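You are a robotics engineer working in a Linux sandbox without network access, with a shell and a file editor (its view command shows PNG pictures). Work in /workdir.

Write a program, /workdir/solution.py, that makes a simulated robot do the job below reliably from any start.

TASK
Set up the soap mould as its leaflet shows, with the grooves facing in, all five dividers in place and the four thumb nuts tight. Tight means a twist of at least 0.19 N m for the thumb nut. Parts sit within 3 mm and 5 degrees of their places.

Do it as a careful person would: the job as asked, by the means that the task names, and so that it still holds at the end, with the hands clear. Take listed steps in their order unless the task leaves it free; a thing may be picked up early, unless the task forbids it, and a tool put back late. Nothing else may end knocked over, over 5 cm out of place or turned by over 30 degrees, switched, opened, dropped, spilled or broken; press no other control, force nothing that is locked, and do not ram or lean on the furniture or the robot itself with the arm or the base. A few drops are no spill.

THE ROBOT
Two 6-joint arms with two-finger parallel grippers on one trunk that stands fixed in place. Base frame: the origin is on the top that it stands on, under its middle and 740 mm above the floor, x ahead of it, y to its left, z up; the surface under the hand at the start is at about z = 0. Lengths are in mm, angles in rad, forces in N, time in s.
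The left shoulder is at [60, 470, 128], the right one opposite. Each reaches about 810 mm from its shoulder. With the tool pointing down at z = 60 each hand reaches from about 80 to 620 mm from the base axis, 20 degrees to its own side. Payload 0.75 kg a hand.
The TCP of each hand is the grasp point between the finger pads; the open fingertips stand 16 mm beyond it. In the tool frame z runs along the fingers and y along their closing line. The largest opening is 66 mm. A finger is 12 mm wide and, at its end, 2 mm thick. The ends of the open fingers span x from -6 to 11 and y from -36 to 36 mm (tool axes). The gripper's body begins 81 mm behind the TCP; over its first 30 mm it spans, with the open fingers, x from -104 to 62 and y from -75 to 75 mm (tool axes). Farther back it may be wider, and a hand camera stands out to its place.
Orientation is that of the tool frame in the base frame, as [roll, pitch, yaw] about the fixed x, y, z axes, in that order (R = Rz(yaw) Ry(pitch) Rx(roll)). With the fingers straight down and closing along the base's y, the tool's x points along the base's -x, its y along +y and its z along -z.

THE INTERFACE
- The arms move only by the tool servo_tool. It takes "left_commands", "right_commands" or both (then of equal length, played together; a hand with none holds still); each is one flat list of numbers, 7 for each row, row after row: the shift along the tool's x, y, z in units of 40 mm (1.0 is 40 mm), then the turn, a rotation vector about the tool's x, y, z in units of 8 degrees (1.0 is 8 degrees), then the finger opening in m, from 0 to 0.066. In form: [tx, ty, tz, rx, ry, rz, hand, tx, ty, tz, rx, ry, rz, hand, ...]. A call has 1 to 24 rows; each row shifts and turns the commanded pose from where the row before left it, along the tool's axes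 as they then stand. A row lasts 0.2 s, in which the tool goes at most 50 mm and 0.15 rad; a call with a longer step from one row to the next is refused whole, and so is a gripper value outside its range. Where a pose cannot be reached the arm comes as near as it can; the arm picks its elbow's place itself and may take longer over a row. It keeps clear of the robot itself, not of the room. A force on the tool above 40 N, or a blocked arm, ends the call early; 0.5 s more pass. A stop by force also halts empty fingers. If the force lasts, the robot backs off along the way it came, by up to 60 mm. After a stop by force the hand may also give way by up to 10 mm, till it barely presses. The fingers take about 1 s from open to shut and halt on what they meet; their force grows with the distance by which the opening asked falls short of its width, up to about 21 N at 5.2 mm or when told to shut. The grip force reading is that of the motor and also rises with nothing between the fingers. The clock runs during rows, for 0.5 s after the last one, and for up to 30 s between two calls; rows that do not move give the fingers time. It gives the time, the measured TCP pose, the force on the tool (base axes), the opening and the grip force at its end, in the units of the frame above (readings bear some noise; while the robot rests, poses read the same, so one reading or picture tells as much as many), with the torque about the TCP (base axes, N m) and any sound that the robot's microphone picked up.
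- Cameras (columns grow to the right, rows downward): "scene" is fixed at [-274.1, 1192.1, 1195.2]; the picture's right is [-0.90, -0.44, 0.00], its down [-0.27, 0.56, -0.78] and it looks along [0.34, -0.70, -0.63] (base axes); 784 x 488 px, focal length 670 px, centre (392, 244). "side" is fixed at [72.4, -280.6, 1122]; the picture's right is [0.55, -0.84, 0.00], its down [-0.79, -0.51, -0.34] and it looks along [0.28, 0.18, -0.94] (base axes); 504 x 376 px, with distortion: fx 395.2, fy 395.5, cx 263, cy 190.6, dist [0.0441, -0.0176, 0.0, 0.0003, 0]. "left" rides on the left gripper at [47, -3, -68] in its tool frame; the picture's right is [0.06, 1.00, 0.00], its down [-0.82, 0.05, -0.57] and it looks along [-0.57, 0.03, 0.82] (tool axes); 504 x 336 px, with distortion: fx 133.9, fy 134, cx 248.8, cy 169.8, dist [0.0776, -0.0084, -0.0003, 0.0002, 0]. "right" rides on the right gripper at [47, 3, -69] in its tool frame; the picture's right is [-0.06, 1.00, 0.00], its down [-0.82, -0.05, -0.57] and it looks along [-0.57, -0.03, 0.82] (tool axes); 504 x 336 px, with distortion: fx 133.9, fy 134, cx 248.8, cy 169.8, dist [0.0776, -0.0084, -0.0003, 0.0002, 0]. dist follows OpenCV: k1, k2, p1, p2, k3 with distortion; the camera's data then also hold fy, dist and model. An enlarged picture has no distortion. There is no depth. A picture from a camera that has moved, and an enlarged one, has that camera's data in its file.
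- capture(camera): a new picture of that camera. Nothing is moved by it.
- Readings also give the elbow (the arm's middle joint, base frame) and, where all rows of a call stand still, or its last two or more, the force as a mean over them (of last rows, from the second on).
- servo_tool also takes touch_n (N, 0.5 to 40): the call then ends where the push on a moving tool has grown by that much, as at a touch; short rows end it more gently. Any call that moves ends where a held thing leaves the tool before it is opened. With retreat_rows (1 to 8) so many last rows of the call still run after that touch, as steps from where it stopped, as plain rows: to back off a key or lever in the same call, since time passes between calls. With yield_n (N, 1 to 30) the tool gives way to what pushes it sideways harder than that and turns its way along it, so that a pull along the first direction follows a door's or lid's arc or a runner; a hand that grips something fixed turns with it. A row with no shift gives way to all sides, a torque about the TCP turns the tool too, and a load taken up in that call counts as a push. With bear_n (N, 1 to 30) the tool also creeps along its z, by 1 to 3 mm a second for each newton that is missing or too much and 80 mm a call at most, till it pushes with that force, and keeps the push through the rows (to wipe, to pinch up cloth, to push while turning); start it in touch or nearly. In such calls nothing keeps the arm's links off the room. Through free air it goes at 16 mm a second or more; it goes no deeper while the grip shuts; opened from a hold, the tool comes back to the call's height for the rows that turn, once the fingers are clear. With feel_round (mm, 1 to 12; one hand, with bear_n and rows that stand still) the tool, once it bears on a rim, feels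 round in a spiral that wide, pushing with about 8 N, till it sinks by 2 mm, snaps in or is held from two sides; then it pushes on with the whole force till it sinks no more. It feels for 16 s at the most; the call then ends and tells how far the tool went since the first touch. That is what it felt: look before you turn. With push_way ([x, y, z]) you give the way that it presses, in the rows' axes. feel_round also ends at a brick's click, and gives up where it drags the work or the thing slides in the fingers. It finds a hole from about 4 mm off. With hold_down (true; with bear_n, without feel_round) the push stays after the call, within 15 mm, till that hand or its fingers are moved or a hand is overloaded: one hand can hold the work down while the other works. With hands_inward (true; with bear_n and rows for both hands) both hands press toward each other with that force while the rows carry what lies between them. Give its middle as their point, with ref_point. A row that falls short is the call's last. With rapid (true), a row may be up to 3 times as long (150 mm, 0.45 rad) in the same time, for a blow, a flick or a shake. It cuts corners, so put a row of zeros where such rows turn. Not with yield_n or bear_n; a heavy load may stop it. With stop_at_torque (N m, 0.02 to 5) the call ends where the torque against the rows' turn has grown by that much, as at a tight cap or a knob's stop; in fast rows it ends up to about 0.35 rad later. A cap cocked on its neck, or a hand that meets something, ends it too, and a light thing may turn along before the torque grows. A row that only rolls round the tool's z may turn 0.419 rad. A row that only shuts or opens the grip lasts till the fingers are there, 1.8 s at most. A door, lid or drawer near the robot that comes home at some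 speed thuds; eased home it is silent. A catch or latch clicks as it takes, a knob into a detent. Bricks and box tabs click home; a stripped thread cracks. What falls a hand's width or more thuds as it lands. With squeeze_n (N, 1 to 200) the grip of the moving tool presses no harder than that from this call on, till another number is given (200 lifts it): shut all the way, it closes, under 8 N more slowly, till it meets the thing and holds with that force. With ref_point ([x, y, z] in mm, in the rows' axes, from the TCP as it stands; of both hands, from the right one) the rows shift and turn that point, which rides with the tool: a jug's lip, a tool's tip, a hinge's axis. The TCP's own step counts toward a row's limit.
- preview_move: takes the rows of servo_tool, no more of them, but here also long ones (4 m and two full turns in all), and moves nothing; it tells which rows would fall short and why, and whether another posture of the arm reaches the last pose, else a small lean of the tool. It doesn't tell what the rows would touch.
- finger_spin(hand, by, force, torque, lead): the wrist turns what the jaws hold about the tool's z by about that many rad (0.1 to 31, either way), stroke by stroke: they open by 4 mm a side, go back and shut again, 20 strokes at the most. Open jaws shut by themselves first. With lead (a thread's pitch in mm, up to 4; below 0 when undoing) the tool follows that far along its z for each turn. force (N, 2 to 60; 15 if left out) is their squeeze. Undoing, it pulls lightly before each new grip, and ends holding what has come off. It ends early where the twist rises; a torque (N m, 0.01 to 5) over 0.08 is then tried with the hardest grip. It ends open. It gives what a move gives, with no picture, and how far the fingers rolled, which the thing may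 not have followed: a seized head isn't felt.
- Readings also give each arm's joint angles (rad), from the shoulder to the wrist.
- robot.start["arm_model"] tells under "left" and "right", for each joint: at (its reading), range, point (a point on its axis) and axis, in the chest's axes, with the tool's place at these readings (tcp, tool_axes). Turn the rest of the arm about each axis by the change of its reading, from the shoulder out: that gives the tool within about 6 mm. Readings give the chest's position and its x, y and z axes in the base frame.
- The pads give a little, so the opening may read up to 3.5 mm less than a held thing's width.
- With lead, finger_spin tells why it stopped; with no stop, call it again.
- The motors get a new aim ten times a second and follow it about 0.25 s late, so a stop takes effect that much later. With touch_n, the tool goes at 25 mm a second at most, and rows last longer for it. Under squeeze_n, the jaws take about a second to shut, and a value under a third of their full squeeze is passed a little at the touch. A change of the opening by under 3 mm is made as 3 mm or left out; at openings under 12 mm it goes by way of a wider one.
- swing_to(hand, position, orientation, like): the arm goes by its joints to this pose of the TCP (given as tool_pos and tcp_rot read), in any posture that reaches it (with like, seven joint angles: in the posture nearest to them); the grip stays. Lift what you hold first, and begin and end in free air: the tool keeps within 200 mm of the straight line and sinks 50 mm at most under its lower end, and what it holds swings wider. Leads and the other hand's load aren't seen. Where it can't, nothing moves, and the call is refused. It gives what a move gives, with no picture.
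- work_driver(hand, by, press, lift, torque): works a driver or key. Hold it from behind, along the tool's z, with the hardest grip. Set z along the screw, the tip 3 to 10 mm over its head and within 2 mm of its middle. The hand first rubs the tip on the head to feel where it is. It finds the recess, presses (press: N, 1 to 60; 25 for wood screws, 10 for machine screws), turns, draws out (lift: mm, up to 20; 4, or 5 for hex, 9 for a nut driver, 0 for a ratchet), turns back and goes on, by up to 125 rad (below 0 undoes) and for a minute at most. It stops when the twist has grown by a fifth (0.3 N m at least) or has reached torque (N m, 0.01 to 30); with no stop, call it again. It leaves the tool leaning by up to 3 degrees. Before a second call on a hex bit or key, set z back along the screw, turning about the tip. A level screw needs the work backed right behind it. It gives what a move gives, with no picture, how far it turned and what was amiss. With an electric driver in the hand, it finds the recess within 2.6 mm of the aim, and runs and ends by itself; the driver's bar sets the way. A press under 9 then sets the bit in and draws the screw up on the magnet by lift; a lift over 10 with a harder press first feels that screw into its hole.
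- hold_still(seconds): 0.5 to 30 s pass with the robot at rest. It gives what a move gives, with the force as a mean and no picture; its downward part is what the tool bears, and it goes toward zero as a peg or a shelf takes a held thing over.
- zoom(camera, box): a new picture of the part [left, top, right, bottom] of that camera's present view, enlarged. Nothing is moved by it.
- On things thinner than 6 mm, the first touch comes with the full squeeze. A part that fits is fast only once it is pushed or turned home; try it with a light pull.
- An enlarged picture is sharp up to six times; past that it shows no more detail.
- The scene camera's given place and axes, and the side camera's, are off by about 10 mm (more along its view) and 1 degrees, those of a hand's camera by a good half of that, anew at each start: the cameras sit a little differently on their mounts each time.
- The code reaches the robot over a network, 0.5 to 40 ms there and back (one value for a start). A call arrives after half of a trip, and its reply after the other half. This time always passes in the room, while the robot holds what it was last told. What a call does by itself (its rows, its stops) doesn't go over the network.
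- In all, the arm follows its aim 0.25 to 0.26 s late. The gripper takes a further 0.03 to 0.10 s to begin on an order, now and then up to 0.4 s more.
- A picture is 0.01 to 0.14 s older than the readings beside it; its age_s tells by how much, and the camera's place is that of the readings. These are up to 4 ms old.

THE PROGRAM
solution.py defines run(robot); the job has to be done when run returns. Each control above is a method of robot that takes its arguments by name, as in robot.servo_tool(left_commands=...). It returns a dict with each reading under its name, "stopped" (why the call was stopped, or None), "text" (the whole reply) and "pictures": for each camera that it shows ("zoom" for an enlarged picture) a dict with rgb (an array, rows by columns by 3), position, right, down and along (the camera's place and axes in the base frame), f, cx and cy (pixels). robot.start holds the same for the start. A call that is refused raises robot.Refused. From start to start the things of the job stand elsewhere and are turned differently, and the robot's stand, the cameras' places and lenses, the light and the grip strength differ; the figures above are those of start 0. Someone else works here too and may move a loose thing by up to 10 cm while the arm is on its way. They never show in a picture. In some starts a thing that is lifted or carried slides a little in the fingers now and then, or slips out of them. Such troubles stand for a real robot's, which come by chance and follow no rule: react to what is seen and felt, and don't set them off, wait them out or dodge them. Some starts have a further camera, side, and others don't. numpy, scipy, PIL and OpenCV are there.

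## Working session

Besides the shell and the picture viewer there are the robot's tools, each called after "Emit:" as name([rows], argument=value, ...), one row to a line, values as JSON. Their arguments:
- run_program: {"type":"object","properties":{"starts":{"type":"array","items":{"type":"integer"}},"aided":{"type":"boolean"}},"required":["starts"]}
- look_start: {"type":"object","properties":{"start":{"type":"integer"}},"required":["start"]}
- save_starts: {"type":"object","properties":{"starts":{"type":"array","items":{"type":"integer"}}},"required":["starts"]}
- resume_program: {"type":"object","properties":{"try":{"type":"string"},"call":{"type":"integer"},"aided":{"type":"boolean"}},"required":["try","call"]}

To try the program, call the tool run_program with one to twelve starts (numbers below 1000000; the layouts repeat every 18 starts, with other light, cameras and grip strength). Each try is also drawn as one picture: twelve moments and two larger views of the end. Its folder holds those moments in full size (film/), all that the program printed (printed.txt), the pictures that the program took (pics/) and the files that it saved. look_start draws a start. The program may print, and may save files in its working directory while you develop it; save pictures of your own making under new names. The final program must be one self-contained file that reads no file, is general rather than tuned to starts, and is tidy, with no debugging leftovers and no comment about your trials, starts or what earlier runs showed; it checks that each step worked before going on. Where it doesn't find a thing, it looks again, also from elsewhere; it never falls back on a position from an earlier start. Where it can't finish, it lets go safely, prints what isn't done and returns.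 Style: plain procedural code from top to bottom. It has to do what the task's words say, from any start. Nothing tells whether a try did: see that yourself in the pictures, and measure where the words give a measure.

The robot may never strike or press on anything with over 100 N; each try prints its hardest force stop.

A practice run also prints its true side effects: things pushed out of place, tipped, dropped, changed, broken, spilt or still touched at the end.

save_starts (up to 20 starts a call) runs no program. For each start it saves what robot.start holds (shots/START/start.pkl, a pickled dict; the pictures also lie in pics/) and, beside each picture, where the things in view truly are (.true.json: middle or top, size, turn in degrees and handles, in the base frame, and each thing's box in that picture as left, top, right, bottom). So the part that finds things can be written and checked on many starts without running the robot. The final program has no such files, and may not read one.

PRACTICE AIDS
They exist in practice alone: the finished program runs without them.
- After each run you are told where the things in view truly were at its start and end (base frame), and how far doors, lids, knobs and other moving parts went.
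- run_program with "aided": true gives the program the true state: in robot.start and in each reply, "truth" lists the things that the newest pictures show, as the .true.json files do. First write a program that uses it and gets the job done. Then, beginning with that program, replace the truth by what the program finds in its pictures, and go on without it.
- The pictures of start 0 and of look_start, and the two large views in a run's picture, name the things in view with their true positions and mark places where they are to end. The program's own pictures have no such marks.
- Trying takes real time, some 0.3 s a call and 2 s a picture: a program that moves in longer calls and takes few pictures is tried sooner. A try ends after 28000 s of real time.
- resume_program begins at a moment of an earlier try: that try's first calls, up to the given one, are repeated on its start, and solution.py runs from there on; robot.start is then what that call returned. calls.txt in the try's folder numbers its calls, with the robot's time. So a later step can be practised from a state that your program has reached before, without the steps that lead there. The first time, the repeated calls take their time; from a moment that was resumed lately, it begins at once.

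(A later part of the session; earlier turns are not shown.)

```bash
cd /workdir && ls && wc -l src/*.py && ls runs | tail -20
```

```text
cks.txt
dev.py
explib.py
fin.sh
final.py
head.py
kin.py
kin2.py
lg.sh
main.py
main_drop.py
main_mix.py
main_noside.py
main_step.py
mk.sh
mont.py
old
pics
runs
shots
sm.sh
solution.py
src
start0
t1.py
v
vis0.py
x1.py
x2.py
x3.py
x4.py
x5.py
x6.py
x7.py
x8.py
    94 src/a_geom.py
   154 src/b_shapes.py
   212 src/c_fit.py
   326 src/d_arm.py
   146 src/e_look.py
   370 src/f_find.py
   200 src/g_plan.py
   460 src/h_hand.py
   131 src/i_main.py
   119 src/z_dev.py
  2212 total
034_start1003
034_start1009
034_start1014
034_start1015
034_start80
034_start81
034_start82
034_start83
034_start99991
035_start1009
036_start1009
037_start1003
037_start1009
037_start1014
037_start1015
037_start80
037_start81
037_start82
037_start83
037_start99991
```

```bash
cd /workdir && ./fin.sh; cp old/final_030.py solution.py; cat mk.sh fin.sh
```

```text
unused top set()
2053 lines
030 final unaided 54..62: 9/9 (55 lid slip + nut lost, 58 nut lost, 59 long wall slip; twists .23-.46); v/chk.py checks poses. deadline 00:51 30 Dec
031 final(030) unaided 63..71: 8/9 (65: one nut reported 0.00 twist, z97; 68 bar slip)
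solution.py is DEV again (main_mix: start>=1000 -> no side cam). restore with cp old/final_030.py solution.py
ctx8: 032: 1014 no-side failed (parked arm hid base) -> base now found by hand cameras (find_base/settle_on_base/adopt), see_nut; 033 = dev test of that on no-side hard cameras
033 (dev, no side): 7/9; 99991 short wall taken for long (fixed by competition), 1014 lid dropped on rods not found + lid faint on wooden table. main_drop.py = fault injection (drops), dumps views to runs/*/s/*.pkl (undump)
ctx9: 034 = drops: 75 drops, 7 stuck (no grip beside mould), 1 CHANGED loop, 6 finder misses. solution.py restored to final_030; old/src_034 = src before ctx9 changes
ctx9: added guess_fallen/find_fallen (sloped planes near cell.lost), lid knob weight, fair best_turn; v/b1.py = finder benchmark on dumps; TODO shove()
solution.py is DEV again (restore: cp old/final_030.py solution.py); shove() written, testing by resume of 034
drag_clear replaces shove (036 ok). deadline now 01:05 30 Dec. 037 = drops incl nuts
#!/bin/bash
cd /workdir; cat src/[a-y]_*.py src/z_dev.py "$@" > solution.py && python -c "import solution"
#!/bin/bash
cd /workdir; cat src/[a-y]_*.py | grep -v '#D$' > final.py && python -c "import final" && python v/lint.py final.py
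```

```bash
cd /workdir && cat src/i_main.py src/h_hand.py
```

```text
# ---------------------------------------------------------------- the job

def get_ready(robot):
    """Find the mould, calibrate both arms against it and find the parts; tells whether the mould was found."""
    start = robot.start
    cell.robot = robot
    cell.arms = [new_arm(start, name) for name in ("left", "right")]
    cell.cameras = [new_camera(name, picture, new_frame(camera_pose(picture)))
                    for name, picture in start["pictures"].items() if name in ("scene", "side")]
    note_reading(start)
    place = find_base()
    if place is None:
        return False
    settle_on_base(place)
    for arm in cell.arms:
        calibrate(arm)
        park(arm)
    look_around()
    return True


def carry_on(arm):
    """Take the part that this arm holds to the end of its leg."""
    part = arm.load
    if not check_load(arm) and arm.load:
        rise(arm, 40)
        if not check_load(arm) and arm.load:
            put_aside(arm)
    if not arm.load:
        return
    _, legs = plan_legs(part, arm)
    print("CARRY", part.kind, round(_, 1), *map(desc, legs))  #D
    if not legs:
        put_aside(arm)
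    elif legs[0][2].use == "air":
        hand_over(arm, legs[0][2], legs[1][1])
    elif legs[0][2].use == "rest":
        set_down(arm, legs[0][2])
    else:
        insert(arm, legs[0][2])


def look_again(kind):
    """Look around, count the parts of this kind that turn out to sit in their places, and search for the rest."""
    views = look_around(kind)
    for part in loose_parts([kind]):
        for place in open_goals(kind):
            if not part.place and sits_in(part, place):
                count_as_placed(part, place, nearest_arm(part.frame.T[:3, 3]))
    if kind != "nut":
        find_fallen(views, kind)
    compare(views, kind)  #D


def fetch(kind):
    """Pick up the loose part of this kind that is easiest to place; without one, make room and look again."""
    for nut in loose_parts([kind]) if kind == "nut" else ():
        if not nut.examined:
            return examine(nut)
    plans = [(*plan_legs(part), part) for part in loose_parts([kind])]
    _, legs, part = min(plans, key=lambda plan: plan[0], default=(np.inf, [], None))
    if legs:
        print("PLAN", kind, part.frame.T[:3, 3], round(_, 1), *map(desc, legs))  #D
        take(legs[0][0], part, legs[0][1])
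    elif not any(drag_clear(part) for part in loose_parts([kind])):
        look_again(kind)


def do_step(kind):
    """Place all parts of one kind, looking around again whenever one is lost; tells whether they are in place."""
    surveys = cell.surveys
    for _ in range(14 + 12 * len(JOB[kind])):
        if not open_numbers(kind) or cell.surveys > surveys + 11:
            break
        known, holders = len(cell.things), [arm for arm in cell.arms if arm.load]
        if holders:
            carry_on(holders[0])
        else:
            fetch(kind)
        if len(cell.things) < known and not any(arm.load for arm in cell.arms):
            look_again(kind)
        checkpoint(kind)  #D
    return not open_numbers(kind)


def placed_nuts():
    return [thing for thing in cell.things if thing.kind == "nut" and thing.place]


def set_up_mould():
    for kind in JOB:
        if not do_step(kind) and kind != "nut":
            return
    for round_number in range(3):
        for nut in placed_nuts():
            if round_number == 0 or nut.twist <= TIGHT:
                go_over(nut)
        if missing("nut"):
            look_again("nut")
            do_step("nut")


def take_hands_clear():
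    for arm in cell.arms:
        if arm.load:
            put_aside(arm)
        park(arm)


def report():
    undone = [f"{len(open_numbers(kind))} x {kind} not in place" for kind in JOB if open_numbers(kind)]
    undone += [f"a nut took only {nut.twist:.2f} N m" for nut in placed_nuts() if nut.twist < 0.19]
    print("Not done: " + "; ".join(undone) if undone else "The mould is set up.")
    print("Twists of the nuts, N m:", *(f"{nut.twist:.2f}" for nut in placed_nuts()))


def run(robot):
    try:
        if get_ready(robot):
            set_up_mould()
        else:
            print("The mould's base was not found.")
    except robot.Refused as refusal:
        print("A move was refused:", refusal)
    try:
        take_hands_clear()
    except robot.Refused as refusal:
        print("The hands could not be taken clear:", refusal)
    report()


# ---------------------------------------------------------------- taking

def close_views(arm, part, all_round=True):
    T, reach = world(part.frame), HALF[part.kind][0]
    views = [snap(arm.camera), snap(arm.camera, T[:3, 3], 2.5)]
    if all_round and part.kind == "nut":
        views.append(snap_across(arm.camera, T[:3, 3], 50))
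    elif all_round:
        ends = apply(T, [(-reach, 0, 0), (reach, 0, 0)])
        views.append(snap(arm.camera, ends[np.argmin(ends @ arm.frame.T[:3, 0])], 3))
    return views + [snap_across(camera, T[:3, 3], 2 * reach + 70) for camera in cell.cameras if all_round]


def inspect(arm, part, views, mm, degrees):
    """Fit a part, the base and the hand to these views, widely if need be; tells whether the part was there."""
    marks, slopes, guesses = [thing for thing in landmarks() if thing is not part], expect_tool(arm), []
    free = [arm.frame, part.frame, cell.base.frame] + expect_cameras()
    part_seen = base_seen = True
    for tries in (16, 64):
        expect_part(part, *(np.multiply(spread, 1 if part_seen else 4) for spread in (mm, degrees)))
        expect_base(0.5 if base_seen else 3)
        fit(views, [part, cell.mat] + marks, free, cell.things, tries)
        show("inspect" + "P" * (not part_seen) + "B" * (not base_seen), arm, views, [part, cell.mat] + marks, part)  #D
        match, found = borne_out([part]), [(frame.T, frame.spread) for frame in free]
        guesses.append((match + borne_out(marks) - 0.03 * len(guesses), match, found))
        for frame in free:
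            frame.T = frame.mean
        part_seen, base_seen = match > 0.27, borne_out(marks) > 0.25 or sum(mark.shown for mark in marks) < 300
        if part_seen and base_seen:
            break
    _, match, found = max(guesses, key=lambda guess: guess[0])
    if match < (0.11 if part is arm.load and gripping(arm, arm.grip.width) else FOUND[part.kind] - 0.03):
        return False
    for frame, (T, spread) in zip(free, found):
        frame.T, frame.spread = T, spread
    learn(arm, slopes)
    return True


def hang(part, frame):
    """Let the part ride on another frame, or on none."""
    part.frame.T, part.frame.parent = inv(world(frame)) @ world(part.frame), frame


def forget(part):
    """Drop what is known of a part, so that it is looked for anew."""
    print("   LOST", part.kind)  #D
    print(f"Looking for a {part.kind} again.")
    cell.things, cell.lost = others(part), world(part.frame)[:3, 3]
    for arm in cell.arms:
        if arm.load is part:
            arm.load = None
    return False


def avoid(T):
    """Have later plans shun a tool pose at which something failed."""
    cell.failed.append(T)
    return False


def examine(nut):
    """Look at a nut from two sides and from above, to tell which way up it lies."""
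    middle, views, sides = nut.frame.T[:3, 3], [], []
    arm = nearest_arm(middle)
    park(other_arm(arm))
    set_opening(arm, 66)
    for back, height in ((120, 45), (120, 45), (0, 58)):
        tools = np.array([level(*middle, facing) @ hand_pose(-back, 0, height, 0, lean)
                          for facing in range(0, 360, 15) for lean in (0, 15, 30)])
        cost = strain(arm, tools) + sum((tools[:, :3, 1] @ side) ** 2 * back / 40 for side in sides)
        for T in tools[np.argsort(cost)[:np.isfinite(cost).sum()]]:
            sight = np.linspace(middle, apply(T, arm.camera.frame.T[:3, 3]), 30)
            if room_at(arm, T) > 10 and clearance(np.c_[sight, np.zeros(30)], others(nut)) > 3:
                travel(arm, T)
                locate_hand(arm, [snap(arm.camera)], landmarks() + [cell.mat])
                views += pinned([snap_across(arm.camera, middle, 70)])
                sides.append(T[:3, 1])
                break
    found = best_nut_turn(views, nut, [believe(view.frame, view.frame.T, 0.8, 0.02) for view in views])
    nut.frame.T, nut.examined = found.frame.T, True
    show("examine", None, views, [found])  #D
    print("   EXAMINED", len(views), true_of(nut))  #D
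    if found.match < FOUND["nut"] - 0.03:
        forget(nut)


def gripping(arm, width):
    return max(width - 4.5, 0.8) < arm.width < width + 2.5


def close_on(arm, part, grip):
    """Shut the fingers; tells whether they hold something of the right width."""
    set_opening(arm, 0)
    print("   closed", arm.width, cell.reading[arm.name + "_finger_force"])  #D
    if not gripping(arm, grip.width):
        set_opening(arm, approach_opening(grip))
        return False
    hang(part, arm.frame)
    held = part.frame.T
    if part.kind not in ("nut", "lid"):
        held = turned(held, swing(held[:3, :3] @ grip.T[:3, 1], Y), PAD)
    part.frame.T = shifted(held, -apply(held, apply(grip.T, PAD))[1] * Y)
    arm.load, arm.grip = part, Record(**vars(grip))
    return True


def check_load(arm):
    """Look at how the part sits in the fingers; tells whether it was seen there."""
    part = arm.load
    if arm.width < 0.8:
        print(f"A {part.kind} slipped out of the fingers.")
        return forget(part)
    seen = inspect(arm, part, close_views(arm, part), (1.2, 0.6, 2.5), (1.5, 3, 1.2))
    arm.grip.T = inv(part.frame.T)
    return seen


def close_in(arm, part, grip, way):
    """Come to the grip from this side, with a last look on the way; tells whether the part is still there."""
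    arm.opening = approach_opening(grip)
    before = world(part.frame)
    move(arm, shifted(before @ grip.T, 26 * way), 5)
    if not inspect(arm, part, close_views(arm, part, False), 1, 0.5) or gap(before, world(part.frame))[0] > 3.5:
        return False
    target = world(part.frame) @ grip.T
    arrived = all(move(arm, shifted(target, back * way), 5) for back in (14, 0))
    print("   at grip", (to_vec(inv(target) @ arm.frame.T) / U).round(1), true_of(part))  #D
    return arrived


def take(arm, part, grip):
    """Pick the part up from where it rests, unless it turns out to lie otherwise than planned for."""
    before = world(part.frame)
    park(other_arm(arm))
    set_opening(arm, 66)
    if not travel(arm, shifted(before @ grip.T, HOVER * Z)):
        return avoid(before @ grip.T)
    views = close_views(arm, part)
    if not inspect(arm, part, views, 2.5, 1.5):
        return forget(part)
    checked = part if part.examined else best_turn(views, part)
    distance, angle = gap(checked.frame.T, part.frame.T)
    if distance > 6 or angle > 0.15:
        part.frame.T = checked.frame.T
    distance, angle = gap(before, part.frame.T)
    if distance > 8 or angle > 0.3:
        print("   CHANGED", distance, angle, true_of(part))  #D
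        part.examined = False
        return False
    held = close_in(arm, part, grip, Z) and close_on(arm, part, grip)
    rise(arm, HOVER)
    if not held:
        avoid(before @ grip.T)
        return forget(part)
    return True


def drag_clear(part):
    """Drag a part that no grip can get round to where it has room, fingertips on top; tells whether that was tried."""
    drag = plan_drag(part)
    if not drag:
        return False
    arm, T, shift = drag
    print("PUSH", part.kind, arm.name, part.frame.T[:3, 3], T[:3, 3], T[:3, 2], shift)  #D
    before = part.frame.T
    park(other_arm(arm))
    set_opening(arm, 66)
    seen = travel(arm, shifted(T, HOVER * Z)) and inspect(arm, part, close_views(arm, part), 2.5, 1.5)
    if seen and gap(before, part.frame.T)[0] < 5:
        set_opening(arm, 0)
        pressed = shifted(T, part.frame.T[:3, 3] - before[:3, 3] - PRESS * Z)
        drive(arm, straight(arm.frame.T, pressed, 4))
        print("   at push", (arm.frame.T[:3, 3] - T[:3, 3]).round(1), cell.reading[arm.name + "_wrist_force"])  #D
        drive(arm, straight(pressed, shifted(pressed, shift), 3))
        print("   pushed", (arm.frame.T[:3, 3] - T[:3, 3] - shift).round(1), cell.reading[arm.name + "_wrist_force"])  #D
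        rise(arm, HOVER)
    avoid(T)
    forget(part)
    return True


def hand_over(giver, place, grip):
    """Hold the part out at this place, and take it there with the other hand."""
    part, taker = giver.load, other_arm(giver)
    park(taker)
    if not travel(giver, tool_for(giver, place, 0)):
        return avoid(tool_for(giver, place, 0))
    if not check_load(giver):
        return False
    set_opening(taker, 66)
    target = world(part.frame) @ grip.T
    taken = (travel(taker, target @ pose(-60 * Z)) and inspect(taker, part, close_views(taker, part), 2, 1)
             and close_in(taker, part, grip, -target[:3, 2]) and close_on(taker, part, grip))
    if taken:
        giver.load = None
        set_opening(giver, approach_opening(giver.grip))
    else:
        avoid(world(place.frame) @ grip.T)
    free = giver if taken else taker
    move(free, free.frame.T @ pose(-70 * Z), 6)
    park(free)
    return taken


# ---------------------------------------------------------------- placing

def misfit(part, place):
    """How far the part's ends are from where they belong in this place: sideways and upward."""
    ends = np.array([(0, 0, -8), (0, 0, 0)] if part.kind == "nut" else [(-1, 0, 0), (1, 0, 0)] * HALF[part.kind])
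    if part.kind == "lid":
        ends = ends / 2
    off = apply(world(part.frame), ends) - apply(world(place.frame), ends)
    return norm(off[:, :2]).max(), off[:, 2].max()


def height_over(part, place):
    return world(part.frame)[2, 3] - world(place.frame)[2, 3]


def tool_for(arm, place, height):
    """The tool's pose that puts the held part so high above the place."""
    return shifted(world(place.frame), height * Z) @ inv(arm.load.frame.T)


def line_up(arm, place, height, within):
    """Bring the held part down to this height above the place by looking and correcting; tells whether it got there."""
    if not travel(arm, tool_for(arm, place, height + 14)):
        return arm.width > 0.8 and avoid(tool_for(arm, place, 0))
    for _ in range(4):
        grip = arm.grip.T
        if not check_load(arm) or gap(grip, arm.grip.T)[1] > 0.15:
            return False
        if height_over(arm.load, place) < height + 6:
            print("   line up", *np.round(np.subtract(misfit(arm.load, place), (0, height)), 2), true_of(arm.load))  #D
            if misfit(arm.load, place)[0] < within:
                break
            move(arm, tool_for(arm, place, height + 12), 5)
        for above in (6, 0):
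            move(arm, tool_for(arm, place, height + above), 3)
    return misfit(arm.load, place)[0] < within + 4 or avoid(tool_for(arm, place, 0))


def lower(arm, place, height, step, circling=0):
    """Take the held part straight to this height above the place, circling by the wrist so that it slips past edges."""
    start, path = height_over(arm.load, place), []
    for k, z in enumerate(np.linspace(start, height, int(abs(start - height) / step) + 2)[1:]):
        P = tool_for(arm, place, z)
        sway = P[:3, :2] @ (np.cos(1.25 * k), np.sin(1.25 * k)) / HAND + P[:3, 2] * np.sin(0.77 * k) / 250
        path.append(turned(P, circling * sway, wrist_of(P)))
    drive(arm, path + [tool_for(arm, place, height)])
    print("      lower", round(height, 1), (world(arm.load.frame)[:3, 3] - world(place.frame)[:3, 3] - height * Z).round(1), cell.reading[arm.name + "_wrist_force"])  #D


def pass_ledge(arm, place, ledge):
    """Work the held part down past a ledge, and whatever catches it above that; tells whether both its ends went by."""
    catch = ledge
    for circling in (1.2, 2, 2.8, 2):
        if abs(height_over(arm.load, place) - catch - 3) > 3 or circling > 1.2:
            lower(arm, place, catch + 3, 2.5, 0.5)
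        lower(arm, place, catch - 6, 0.3, circling)
        if not check_load(arm):
            return False
        print("   ledge", ledge, catch, circling, np.round(np.subtract(misfit(arm.load, place), (0, ledge)), 1))  #D
        upper_end, middle = misfit(arm.load, place)[1], height_over(arm.load, place)
        if upper_end < ledge - 2.5:
            return True
        catch = middle if middle > max(ledge + 5, catch - 2.5) else ledge
    return False


def let_go(arm):
    part, arm.load = arm.load, None
    part.examined = False
    hang(part, None)
    set_opening(arm, approach_opening(arm.grip))


def seat(arm, place):
    """Set the held part home; the lid, which nothing guides, is then slid to the middle."""
    lower(arm, place, THREAD * (arm.load.kind == "nut") - 2, 1.5, 0.8)
    for _ in range(4 * (arm.load.kind == "lid")):
        if not check_load(arm) or misfit(arm.load, place)[0] < 1:
            break
        nudge(arm, tool_for(arm, place, 0))


def sits_in(part, place):
    """Whether the part is down in this place; there, rods and grooves hold all but the lid to it."""
    sideways, upward = misfit(part, place)
    print("   left", round(sideways, 1), round(upward, 1), true_of(part)) if sideways < 20 else 0  #D
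    return (sideways < (2.3 if part.kind == "lid" else 6) and upward < {"bar": 8, "nut": 10}.get(part.kind, 3.5)
            and tilt(world(part.frame)) < 0.25)


def count_as_placed(part, place, arm):
    hang(part, cell.base.frame)
    if part.kind != "nut":
        off = np.clip(part.frame.T[:3, 3] - place.frame.T[:3, 3], -1.5, 1.5) * (0.6, 0.6, 0)
        part.frame.T = shifted(place.frame.T, off)
    part.place, part.arm, part.twist = place, arm, 0


def check_placed(arm, part, place):
    """Look from up to two heights whether a part that was let go sits where it should."""
    for height in (HOVER, 30):
        rise(arm, height)
        seen = inspect(arm, part, close_views(arm, part), 1.5, 1)
        if seen and sits_in(part, place):
            return count_as_placed(part, place, arm)
    forget(part)


def insert(arm, place):
    """Put the held part into its place in the mould."""
    part, ledges = arm.load, LEDGES[arm.load.kind]
    park(other_arm(arm))
    if not (line_up(arm, place, ledges[0] + 4, 1.3) and all(pass_ledge(arm, place, ledge) for ledge in ledges)):
        if arm.load and height_over(part, place) < ledges[0] + 10 and misfit(part, place)[0] < 20:
            avoid(tool_for(arm, place, 0))
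            lower(arm, place, ledges[0] + 14, 2, 1)
        return
    seat(arm, place)
    if not arm.load:
        return
    let_go(arm)
    if part.kind == "nut":
        count_as_placed(part, place, arm)
        screw_down(part, [SNUG])
    else:
        check_placed(arm, part, place)


def set_down(arm, place):
    """Stand the held part on a free spot, to take it anew."""
    park(other_arm(arm))
    if line_up(arm, place, 8, 4):
        lower(arm, place, -1.5, 2)
        let_go(arm)
        rise(arm, HOVER)


def put_aside(arm):
    """Lower what the hand holds, as it hangs, onto the mat where there is most room, and let go."""
    part, T = arm.load, arm.frame.T
    lowest = apply(world(part.frame), BULK[part.kind][:, :3])[:, 2].min()
    spots = [pose((x, y, T[2, 3] - lowest + MAT_TOP), T[:3, :3])
             for x in range(-60, 200, 40) for y in range(-380, 381, 40)]
    spots = [P for P in spots if np.isfinite(strain(arm, P[None])[0])] or [T]
    for spot in sorted(spots, key=lambda P: gap(P, T)[0] / 200 - min(room_at(arm, shifted(P, 20 * Z)), 19))[:3]:
        if travel(arm, shifted(spot, 25 * Z)):
            break
    move(arm, spot, 3)
    let_go(arm)
    rise(arm, HOVER)
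    forget(part)


# ---------------------------------------------------------------- the nuts

TIGHT = 0.21    # N m; the 0.19 that is asked for, and a margin for the reading's noise
SNUG = 0.12     # N m; a nut that takes this much is down on its bar
STROKE = 2.7    # how far the wrist turns to either side


def twist(arm):
    """The torque with which the wrist turns the hand clockwise, its own friction included."""
    return -np.dot(cell.reading[arm.name + "_moment"], read_pose(cell.reading, arm.name)[:3, 2])


def nut_grip(nut, offset):
    """The tool's pose along a nut's rod, turned as it is now, with the nut so far along the pads."""
    tool = nut.arm.frame.T
    R = turn(swing(tool[:3, 2], -world(nut.place.frame)[:3, 2])) @ tool[:3, :3]
    return pose(world(nut.frame)[:3, 3], R) @ pose((-offset, 0, -15))


def see_nut(nut, all_round=True):
    """Look at a nut on its rod, expecting it on its bar once it has taken a twist; tells whether it is there."""
    x, y, lowest = nut.place.frame.T[:3, 3]
    nut.frame.T = level(x, y, lowest if nut.twist > SNUG else nut.frame.T[2, 3])
    return inspect(nut.arm, nut, close_views(nut.arm, nut, all_round), (0.3, 0.3, 1.5), 0.5)


def face_nut(nut, offset):
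    """Set the open fingers evenly round a nut on its rod; tells whether the nut is there."""
    if not see_nut(nut, False):
        return False
    arm, T = nut.arm, nut_grip(nut, offset)
    for k in range(5):
        off = apply(inv(T), arm.frame.T[:3, 3])
        if k < 3 and (abs(off[2]) > 2.5 or norm(off[:2]) > 4):
            move(arm, T, 3)
        elif norm(off[:2]) > 0.7:
            nudge(arm, T)
    print("   nut", round(height_over(nut, nut.place), 1), "in hand", apply(inv(arm.frame.T), world(nut.frame)[:3, 3]).round(1), true_of(nut))  #D
    return True


def tighten(nut):
    """Turn a nut on in small steps till the fingers slip on it, and note the twist that it took."""
    arm, idle, twists = nut.arm, [], []
    for _ in range(4):
        roll(arm, 0.03, 0.4)
        idle.append(twist(arm))
    set_opening(arm, 0)
    while len(twists) < 14 and sum(value > 0.15 for value in twists) < 4 and gripping(arm, 25.2):
        roll(arm, 0.035, 0.4)
        twists.append(twist(arm) - np.mean(idle))
    set_opening(arm, 39)
    nut.twist = np.mean(sorted(twists + [0] * 3)[-3:])
    print("   TWIST", round(nut.twist, 3), np.round(idle, 2), np.round(twists, 2), arm.frame.T[:3, 3])  #D


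def screw_down(nut, aims):
    """Run a nut down its rod in long strokes, the last ones slow, and tighten it till it meets one aim after another.

    The open fingers start round the nut.
    """
    arm, seated = nut.arm, nut.twist > SNUG
    for _ in range(14):
        if not seated or arm.q[5] > STROKE - 0.7:
            roll(arm, -STROKE - arm.q[5], 0.4)
        if not face_nut(nut, 3 if seated else 0.5):
            break
        if seated:
            tighten(nut)
            seated = nut.twist > SNUG
            if nut.twist > aims[0]:
                break
            aims = aims[1:] or aims
        else:
            set_opening(arm, 0)
            near = height_over(nut, nut.place) < 2.2
            seated = not roll(arm, 2 * STROKE, 0.12 if near else 0.3, stop_at_torque=0.15 if near else 0.25)
            set_opening(arm, 39)
    rise(arm, HOVER)
    if not see_nut(nut):
        forget(nut)
    elif height_over(nut, nut.place) > 3.5:
        nut.twist = 0
    print("   NUT HEIGHT", round(height_over(nut, nut.place), 1), true_of(nut))  #D


def go_over(nut):
    """Come back to a nut that is on its rod, and tighten it."""
    arm = nut.arm
    park(other_arm(arm))
    set_opening(arm, 39)
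    tools = np.array([world(nut.place.frame) @ hand_pose(0, 0, 15, facing) for facing in range(0, 360, 20)])
    T = shifted(tools[np.argmin(abs(joints_for(arm, tools)[:, 5]))], height_over(nut, nut.place) * Z)
    travel(arm, shifted(T, 24 * Z))
    if see_nut(nut):
        for height in (12, 0):
            move(arm, shifted(nut_grip(nut, 3), height * Z), 4)
        screw_down(nut, [TIGHT + 0.06, TIGHT + 0.04, TIGHT + 0.02, TIGHT])
    else:
        forget(nut)
```

```bash
cd /workdir && cat src/f_find.py
```

```text
# ---------------------------------------------------------------- finding things

CELL = 2.0                                 # mm for each pixel of a plan view
FOUND = {**dict.fromkeys(JOB, 0.22), "long wall": 0.19, "short wall": 0.19, "nut": 0.17}   # the least match of a part
SURE = 0.3                                 # a match that leaves no doubt
TABLE = np.array([-260, 420, -620, 620])   # the area that is searched: x from, to, y from, to


def height_map(things, area):
    """The height of these things above the table, as a plan view."""
    heights, tops = np.zeros((int((area[3] - area[2]) / CELL), int((area[1] - area[0]) / CELL)), np.float32), []
    for thing in things:
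        tops += [apply(world(thing.frame), list(product(*box.T))) for box in BOXES[thing.kind]]
    for corners in sorted(tops, key=lambda corners: corners[:, 2].max()):
        hull = cv2.convexHull(((corners[:, :2] - area[::2]) / CELL).astype(np.int32))
        cv2.fillConvexPoly(heights, hull, float(corners[:, 2].max()))
    return heights


def map_at(image, area, points):
    """The values of a plan view at these points."""
    column, row = np.moveaxis(((points[..., :2] - area[::2]) / CELL).astype(int), -1, 0)
    return image[np.clip(row, 0, len(image) - 1), np.clip(column, 0, image.shape[1] - 1)]


def plan_view(views, colour, area, z, blockers, plane=np.eye(4)):
    """What the views show at height z over a plane: that colour's share, edges by doubled angle, brightness."""
    x, y = np.meshgrid(np.arange(area[0], area[1], CELL), np.arange(area[2], area[3], CELL))
    grid = apply(plane, np.stack([x, y, z + 0 * x], -1))
    total = np.zeros((*x.shape, 5), np.float32)
    for view in views:
        uv = project(view, grid)
        inside = ((uv > 2) & (uv < view.size - 3)).all(-1)
        clear = inside[::4, ::4].copy()
        if clear.any():
            clear[clear] = ~hidden(view, grid[::4, ::4][clear], blockers)
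            weight = inside * cv2.resize(cv2.erode(clear.astype(np.float32), None), x.shape[::-1])
            weight /= 1 + (norm(grid - world(view.frame)[:3, 3]) / view.f / CELL) ** 2
            rgb = sample(view.rgb, uv)
            gx, gy = (cv2.Sobel(rgb, cv2.CV_32F, *d, scale=1 / 8) for d in ((1, 0), (0, 1)))
            xx, yy, xy = (gx * gx).sum(-1), (gy * gy).sum(-1), (gx * gy).sum(-1)
            scale = weight / (xx + yy + (0.015 * rgb.sum(-1) + 2) ** 2)
            total += np.stack([weight * looks_like(rgb, colour), scale * (xx - yy), scale * 2 * xy,
                               weight * rgb.mean(-1), weight], -1)
    return total[..., :4] / (total[..., 4:] + 0.1)


def peaks(score, yaws, area, count, length, width):
    """The best places (score, x, y, yaw), each blanking a strip of this size around it."""
    found, score = [], score.copy()
    for _ in range(count):
        row, column = np.unravel_index(score.argmax(), score.shape)
        found.append((score[row, column], area[0] + CELL * column, area[2] + CELL * row, yaws[row, column]))
        strip = cv2.boxPoints(((float(column), float(row)), (length / CELL, width / CELL), float(yaws[row, column])))
        cv2.fillConvexPoly(score, strip.round().astype(np.int32), 0)
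    return found


def disc_scores(plan):
    """How much each place of a plan view looks like a nut or a knob: a dark spot with a brighter surround."""
    light = cv2.blur(plan[..., 3], (3, 3))
    ring = [np.roll(light, (round(10 * np.sin(a)), round(10 * np.cos(a))), (0, 1)) for a in np.arange(12) * np.pi / 6]
    contrast = np.percentile(ring, 30, axis=0) / (cv2.GaussianBlur(plan[..., 3], (0, 0), 2.5) + 15)
    return np.maximum(np.log(contrast + 1e-3), 0) * cv2.GaussianBlur(plan[..., 0], (0, 0), 2.5)


def rectangle_scores(plan, length, width):
    """How much each place of a plan view looks like the middle of a top face of this size, and at which yaw."""
    size, side = np.array(plan.shape[1::-1]), int(np.hypot(*plan.shape[:2]))
    long, wide = int(length / CELL / 2), max(round(width / CELL / 2), 1)
    best, yaws = np.zeros(plan.shape[:2], np.float32), np.zeros(plan.shape[:2])
    for yaw in np.arange(0, 180, 2.5):
        warp = cv2.getRotationMatrix2D(tuple(size / 2), yaw, 1)
        warp[:, 2] += (side - size) / 2
        colour, cos2, sin2, _ = cv2.split(cv2.warpAffine(plan, warp, (side, side)))
        edge = cos2 * np.float32(np.cos(2 * yaw * DEG)) + sin2 * np.float32(np.sin(2 * yaw * DEG))
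        sides = cv2.blur(cv2.dilate(np.maximum(-edge, 0), np.ones((3, 1))), (2 * long + 1, 1))
        ends = cv2.blur(cv2.dilate(np.maximum(edge, 0), np.ones((1, 3))), (1, 2 * wide + 1)) + 0.1
        score = cv2.blur(colour, (2 * long - 1, 2 * wide - 1)) ** 2
        score *= np.sqrt(abs(np.roll(sides, wide, 0) * np.roll(sides, -wide, 0)))
        score *= np.sqrt(np.sqrt(np.roll(ends, long, 1) * np.roll(ends, -long, 1)))
        score = cv2.warpAffine(score, warp, tuple(size), flags=cv2.WARP_INVERSE_MAP | cv2.INTER_LINEAR)
        yaws[score > best], best = yaw, np.maximum(best, score)
    return best, yaws


def sight_base():
    """Guesses (match, pose) at the base from the hands' cameras, where they now are."""
    views, area, guesses = [pinned([snap(arm.camera)])[0] for arm in cell.arms], (0, 700, -600, 600), []
    for plan in [plan_view([view], "white", area, PLATE_TOP, []) for view in views]:
        for _, x, y, yaw in peaks(*rectangle_scores(plan, 268, 190), area, 3, 22, 22):
            base = new_thing("base", level(x, y, 0, yaw - 90))
            believe(base.frame, base.frame.T, (15, 15, 0.1), (0.01, 0.01, 3))
            free = [believe(view.frame, view.frame.mean, 10, 3) for view in views]
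            fit(views, [base], free + [base.frame], [base], 80, 4)
            guesses.append((borne_out([base]), base.frame.T))
            print("base", round(_, 2), x, y, yaw, round(base.match, 2), base.shown, to_vec(base.frame.T) / U)  #D
    return guesses


def find_base():
    """The base's pose, looked for from other places too while there is doubt; or None."""
    guesses = sight_base()
    for x, y, z in ((260, 130, 260), (200, 300, 280), (380, 200, 240)):
        if all(match < 0.28 for match, _ in guesses):
            for arm in cell.arms:
                travel(arm, hand_pose(x, np.sign(arm.shoulder[1]) * y, z, 0))
            guesses += sight_base()
    match, place = max(guesses, key=lambda guess: guess[0])
    return place if match > 0.2 else None


def settle_on_base(place):
    """Fit the base and the fixed cameras to each other, and move everything into the base's frame.

    As the arms may hide the base, the cameras look both before and after they are parked.
    """
    whole, near = [], []
    for _ in range(2):
        whole += [snap(camera) for camera in cell.cameras]
        near += [snap_across(camera, place[:3, 3] + 50 * Z, 380) for camera in cell.cameras]
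        for arm in cell.arms:
            park(arm)
    base = new_thing("base", place)
    free = [believe(camera.frame, camera.frame.T, 12, 1) for camera in cell.cameras]
    fit(whole, [base], free + [believe(base.frame, place, (12, 12, 0.1), (0.01, 0.01, 2))], [base], 80)
    print("mould", round(base.match, 2), base.shown, to_vec(base.frame.T) / U)  #D
    back = inv(base.frame.T)
    for arm in cell.arms:
        arm.root = back @ arm.root
    note_reading(cell.reading)
    # The mat lies under the base and the leaflet leans behind it; the fit below finds just where.
    cell.base, cell.mat = new_thing("base", np.eye(4)), new_thing("mat", level(72, 0, 0))
    leaflet = new_thing("leaflet", pose((339, 0, 136), turn(31 * DEG * Y) @ turn(90 * DEG * Z)))
    cell.things = [cell.base, cell.mat, leaflet]
    free = [believe(frame, back @ frame.T, 8, 0.5) for frame in free]
    free += [believe(cell.mat.frame, cell.mat.frame.T, (15, 15, 0.3), (0.01, 0.01, 2)),
             believe(leaflet.frame, leaflet.frame.T, 5, 1.5)]
    fit(whole + near, cell.things, free, cell.things, 8, 4)
    show("mould", None, near + whole, cell.things)  #D
    cell.cameras = [camera for camera in cell.cameras if adopt(camera, near)]


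def expect_part(part, mm, degrees):
    believe(part.frame, part.frame.T, mm, degrees)
    if part.kind == "nut":
        part.frame.cov[5] = part.frame.cov[:, 5] = 1e-8 * np.eye(6)[5]


def best_views(views, T):
    """The views that show this place in most detail."""
    def detail(view):
        uv = project(view, T[:3, 3])
        shown = (uv > 0).all() and (uv < view.size).all() and not hidden(view, T[None, :3, 3], [])[0]
        return shown * view.f / norm(T[:3, 3] - world(view.frame)[:3, 3])
    return sorted(views, key=detail, reverse=True)[:7]


def try_pose(views, kind, T, mm, degrees, tries, blockers, loose=()):
    """A part fitted to the views from this pose on; the loose frames give way during the fit."""
    part = new_thing(kind, T)
    expect_part(part, mm, degrees)
    fit(best_views(views, T), [part], [part.frame, *loose], blockers + [part], tries)
    for frame in loose:
        frame.T = frame.mean
    part.match *= ramp(part.shown, 15, 40)
    return part


def grooves_right(views, kind, T, blockers):
    """The pose of a wall, turned so that its grooves are on the side where the views show them."""
    top, vote = HALF[kind][2], 0
    spots = [((8, z), Y) for z in np.linspace(5 - top, top - 5, 4)] + [((5.5, top), Z), ((5.5, -top), -Z)] * 2
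    grooves = LONG_GROOVES if kind == "long wall" else SHORT_GROOVES
    for view, side in product(best_views(views, T), (1, -1)):
        S = T @ level(0, 0, 0, 90 - 90 * side)
        eye = apply(inv(S), world(view.frame)[:3, 3])
        rows = [[(g + x, *at) for x in (0, -9, 9)]
                for g in grooves for at, face in spots if unit(eye - (g, *at)) @ face > 0.3]
        if rows:
            points = apply(S, rows)
            uv = project(view, points)
            clear = ((uv > 1) & (uv < view.size - 2)).all(-1)
            clear &= ~hidden(view, points.reshape(-1, 3), blockers).reshape(-1, 3)
            rgb = sample(view.rgb, uv)[clear.all(1)]
            contrast = norm(rgb[:, :1] - rgb[:, 1:]).min(1) / (norm(rgb).max(1) + 10)
            vote += side * (np.minimum(contrast, 0.4) - 0.12).sum()
    print("      grooves", round(vote, 2))  #D
    return T if vote >= 0 else T @ level(0, 0, 0, 180)


def best_nut_turn(views, nut, loose=()):
    """The fit, from among all ways that a nut can lie, that explains the most edges."""
    leans = [(0, 0), (0, 180), *product(range(0, 360, 45), (45, 90, 135))]
    poses = [nut.frame.T] + [level(*nut.frame.T[:3, 3], yaw) @ pose(R=turn(lean * DEG * Y)) for yaw, lean in leans]
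    for mm, degrees in ((3.5, 14), (1.5, 6)):
        guesses = [try_pose(views, "nut", T, mm, degrees, 8, others(nut), loose) for T in poses]
        guesses.sort(key=lambda guess: (0.12 - guess.match) * guess.shown)
        poses = [guess.frame.T for guess in guesses[:10]]
    rival = [t for t in guesses if t.frame.T[:3, 2] @ poses[0][:3, 2] < 0.9][:1]  #D
    print("      nut turns", [(round(tilt(t.frame.T) / DEG), round(float(t.match), 2), round((t.match - 0.12) * t.shown)) for t in guesses[:1] + rival])  #D
    return guesses[0]


def best_turn(views, part):
    """The best fit among the ways that the part could be turned in its place.

    One that stands is seldom overturned; one that slopes may lie farther along its length than it seemed.
    """
    if part.kind == "nut":
        return best_nut_turn(views, part)
    T, blockers = part.frame.T, others(part)
    views, turns, flipped = best_views(views, T), [T], T @ pose(R=turn(np.pi * X))
    if "wall" in part.kind:
        turns = [grooves_right(views, part.kind, P, blockers) for P in (T, flipped)]
    elif "divider" in part.kind and tilt(T) > 0.5:
        turns.append(flipped)
    if abs(T[2, 0]) > 0.07 and part.match > FOUND[part.kind]:
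        turns += [turns[0] @ pose(shift * X) for shift in range(-40, 41, 10) if shift]
    guesses = [try_pose(views, part.kind, P, 2.5, 2, 6, blockers) for P in turns]
    guesses[0].match += 0.07 * (abs(T[2, 2]) > 0.9)
    print("      turns", [round(float(t.match), 2) for t in guesses])  #D
    best = max(guesses, key=lambda guess: guess.match)
    return try_pose(views, part.kind, best.frame.T, 1.5, 1, 4, blockers)


def likely_poses(views, kind, area, ground, lying, count, plane=np.eye(4)):
    """Hints (score, pose) from plan views at parts of this kind that stand or lie on the ground over a plane."""
    rest = pose(R=turn(lying * 90 * DEG * X))
    length, width, height = abs(rest[:3, :3] @ HALF[kind]) * 2
    tops = {"lid": [16, height], "nut": [11]}.get(kind, [height])
    plans = [plan_view(views, shape.colour, area, ground + top, cell.things, plane)
             for shape, top in zip(SHAPES[kind], tops)]
    if kind == "nut":
        found = peaks(disc_scores(plans[0] * (ground < 95)[..., None]), 0 * ground, area, count, 30, 30)
    else:
        scores, yaws = rectangle_scores(plans[0], length - 20 * (kind == "long wall"), width)
        if kind == "lid":
            scores *= cv2.dilate(disc_scores(plans[1]), np.ones((9, 9))) + 0.05
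        found = peaks(scores, yaws, area, count, length, 22)
    return [(score, plane @ level(x, y, map_at(ground, area, np.array([x, y])) + height / 2, yaw) @ rest)
            for score, x, y, yaw in found if score > found[0][0] / 6]


def core_clearance(kind, T):
    """The least gap between the known things and the inner bulk of a part at this pose."""
    return clearance(moved_balls(T, BULK[kind] * 0.8), cell.things)


def stands_free(part):
    """Whether the part keeps out of the things that are already known."""
    spine = np.c_[apply(part.frame.T, np.linspace(-X, X, 21) * (HALF[part.kind][0] - 10)), np.zeros(21)]
    twins = [thing for thing in cell.things if thing.kind == part.kind]
    return core_clearance(part.kind, part.frame.T) > -2.5 and clearance(spine, twins) > 1


def loose_parts(kinds):
    return [thing for thing in cell.things if thing.kind in kinds and not thing.place]


def missing(kind):
    return len(JOB[kind]) - sum(thing.kind == kind for thing in cell.things)


def open_numbers(kind):
    taken = {thing.place.number for thing in cell.things if thing.kind == kind and thing.place}
    return set(range(len(JOB[kind]))) - taken


def find_in_mould(views, kind):
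    """Add the missing parts of this kind that sit in their places, or on the ledges above them."""
    for number in open_numbers(kind) if missing(kind) else ():
        goal = cell.base.frame.T @ JOB[kind][number]
        guesses = [try_pose(views, kind, shifted(goal, height * Z), (1.5, 1.5, 3), 2, 8, cell.things)
                  for height in [0] + LEDGES[kind]]
        part = max(guesses, key=lambda guess: guess.match)
        print("  in mould", kind, number, [round(t.match, 2) for t in guesses], (part.frame.T[:3, 3] - goal[:3, 3]).round(1))  #D
        if missing(kind) and part.match > FOUND[kind] + 0.05 and stands_free(part):
            cell.things.append(best_turn(views, part))


def ways_to_rest(kind):
    """Whether a part of this kind can stand (0), or lie on its side too (1)."""
    return [0] if kind in ("lid", "nut") else [0, 1]


def guess_parts(views, kind, lying, propped):
    """Parts of this kind, roughly fitted wherever the plan view of the table hints at one."""
    if not missing(kind) or lying not in ways_to_rest(kind):
        return []
    ground = height_map([thing for thing in cell.things if propped or thing.kind in ("mat", "base")], TABLE)
    ground = cv2.morphologyEx(ground, cv2.MORPH_OPEN, np.ones((5, 5)))
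    if kind == "lid" or (propped and kind != "nut"):
        ground = cv2.dilate(ground, np.ones((41, 41)))
    degrees = (15, 15, 3) if lying or propped else (3, 3, 2)
    guesses = [try_pose(views, kind, T, (5, 5, 6), degrees, 24, cell.things)
               for _, T in likely_poses(views, kind, TABLE, ground, lying, missing(kind) + 3)]
    return [guess for guess in guesses if guess.match > 0.1]


def guess_fallen(views, kind):
    """Parts of this kind, roughly fitted on level and sloping planes round the spot where one was last lost."""
    area = np.array([-1, 1, -1, 1]) * int(HALF[kind][0] + 70)
    ground, hints = height_map([], area), []
    for slope, heading in [(0, 0), *product((22, 44), range(0, 360, 45))]:
        for height, lying in product(range(-5, 116, 20), ways_to_rest(kind)):
            plane = level(*cell.lost[:2], height, heading) @ pose(R=turn(slope * DEG * Y))
            hints += likely_poses(views, kind, area, ground, lying, 2, plane)
    poses = [T for _, T in sorted(hints, key=lambda hint: -hint[0]) if core_clearance(kind, T) > -8]
    guesses = [try_pose(views, kind, T, 6, 12, 24, cell.things) for T in poses[:60]]
    print("  fallen", [(k, round(float(g.match), 2), *g.frame.T[:3, 3].round().tolist()) for k, g in sorted(enumerate(guesses), key=lambda e: -e[1].match) if stands_free(g)][:4])  #D
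    return [guess for guess in guesses if guess.match > FOUND[kind] + 0.04]


def admit(views, guesses):
    """Add the best of these guesses to the known things, as long as parts are missing."""
    for part in sorted(guesses, key=lambda guess: -guess.match):
        if missing(part.kind) and (part.kind == "nut" or stands_free(part)):
            first = part.match  #D
            part = best_turn(views, part)
            print("  find", part.kind, part.frame.T[:3, 3].round(), round(first, 2), round(part.match, 2), part.shown)  #D
            if part.match > FOUND[part.kind] and stands_free(part):
                cell.things.append(part)


def find_parts(views):
    """Add the missing parts that these views show to the known things; long and short walls compete."""
    for lying, propped in ((0, 0), (1, 0), (1, 1), (0, 1)):
        for kinds in (["lid"], ["long divider"], ["short divider"], ["bar"], ["long wall", "short wall"], ["nut"]):
            guesses = [guess for kind in kinds for guess in guess_parts(views, kind, lying, propped)]
            admit(views, [best_turn(views, guess) for guess in guesses] if len(kinds) > 1 else guesses)


def find_fallen(views, kind):
    """Search harder for the parts of this kind that are missing or in doubt."""
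    doubtful = [part for part in loose_parts([kind]) if part.match < SURE]
    for part in doubtful:
        cell.things = others(part)
    if missing(kind):
        admit(views, doubtful + guess_fallen(views, kind))


def take_stock(views, kind):
    """Drop the loose parts that these views do not bear out, and find the missing ones."""
    for part in loose_parts(JOB):
        guess = try_pose(views, part.kind, part.frame.T, 1.5, 1.5, 4, others(part))
        part.match = guess.match
        if guess.match < FOUND[part.kind] or gap(guess.frame.T, part.frame.T)[0] > 4:
            print("  gone", part.kind, part.frame.T[:3, 3], guess.match)  #D
            cell.things = others(part)
    if kind:
        find_in_mould(views, kind)
    find_parts(views)


def look_around(kind=None):
    """Find where the base and all loose parts now are (those of this kind may be in the mould); returns the views."""
    for arm in cell.arms:
        park(arm)
    views = overview()
    if cell.surveys:
        fit(views, landmarks() + [cell.mat], [expect_base(6)] + expect_cameras(), cell.things, 40)
    for arm in cell.arms:
        views += survey(arm)
    cell.surveys += 1
    dump(views, kind)  #D
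    take_stock(views, kind)
    compare() if not kind else 0  #D
    return views
```

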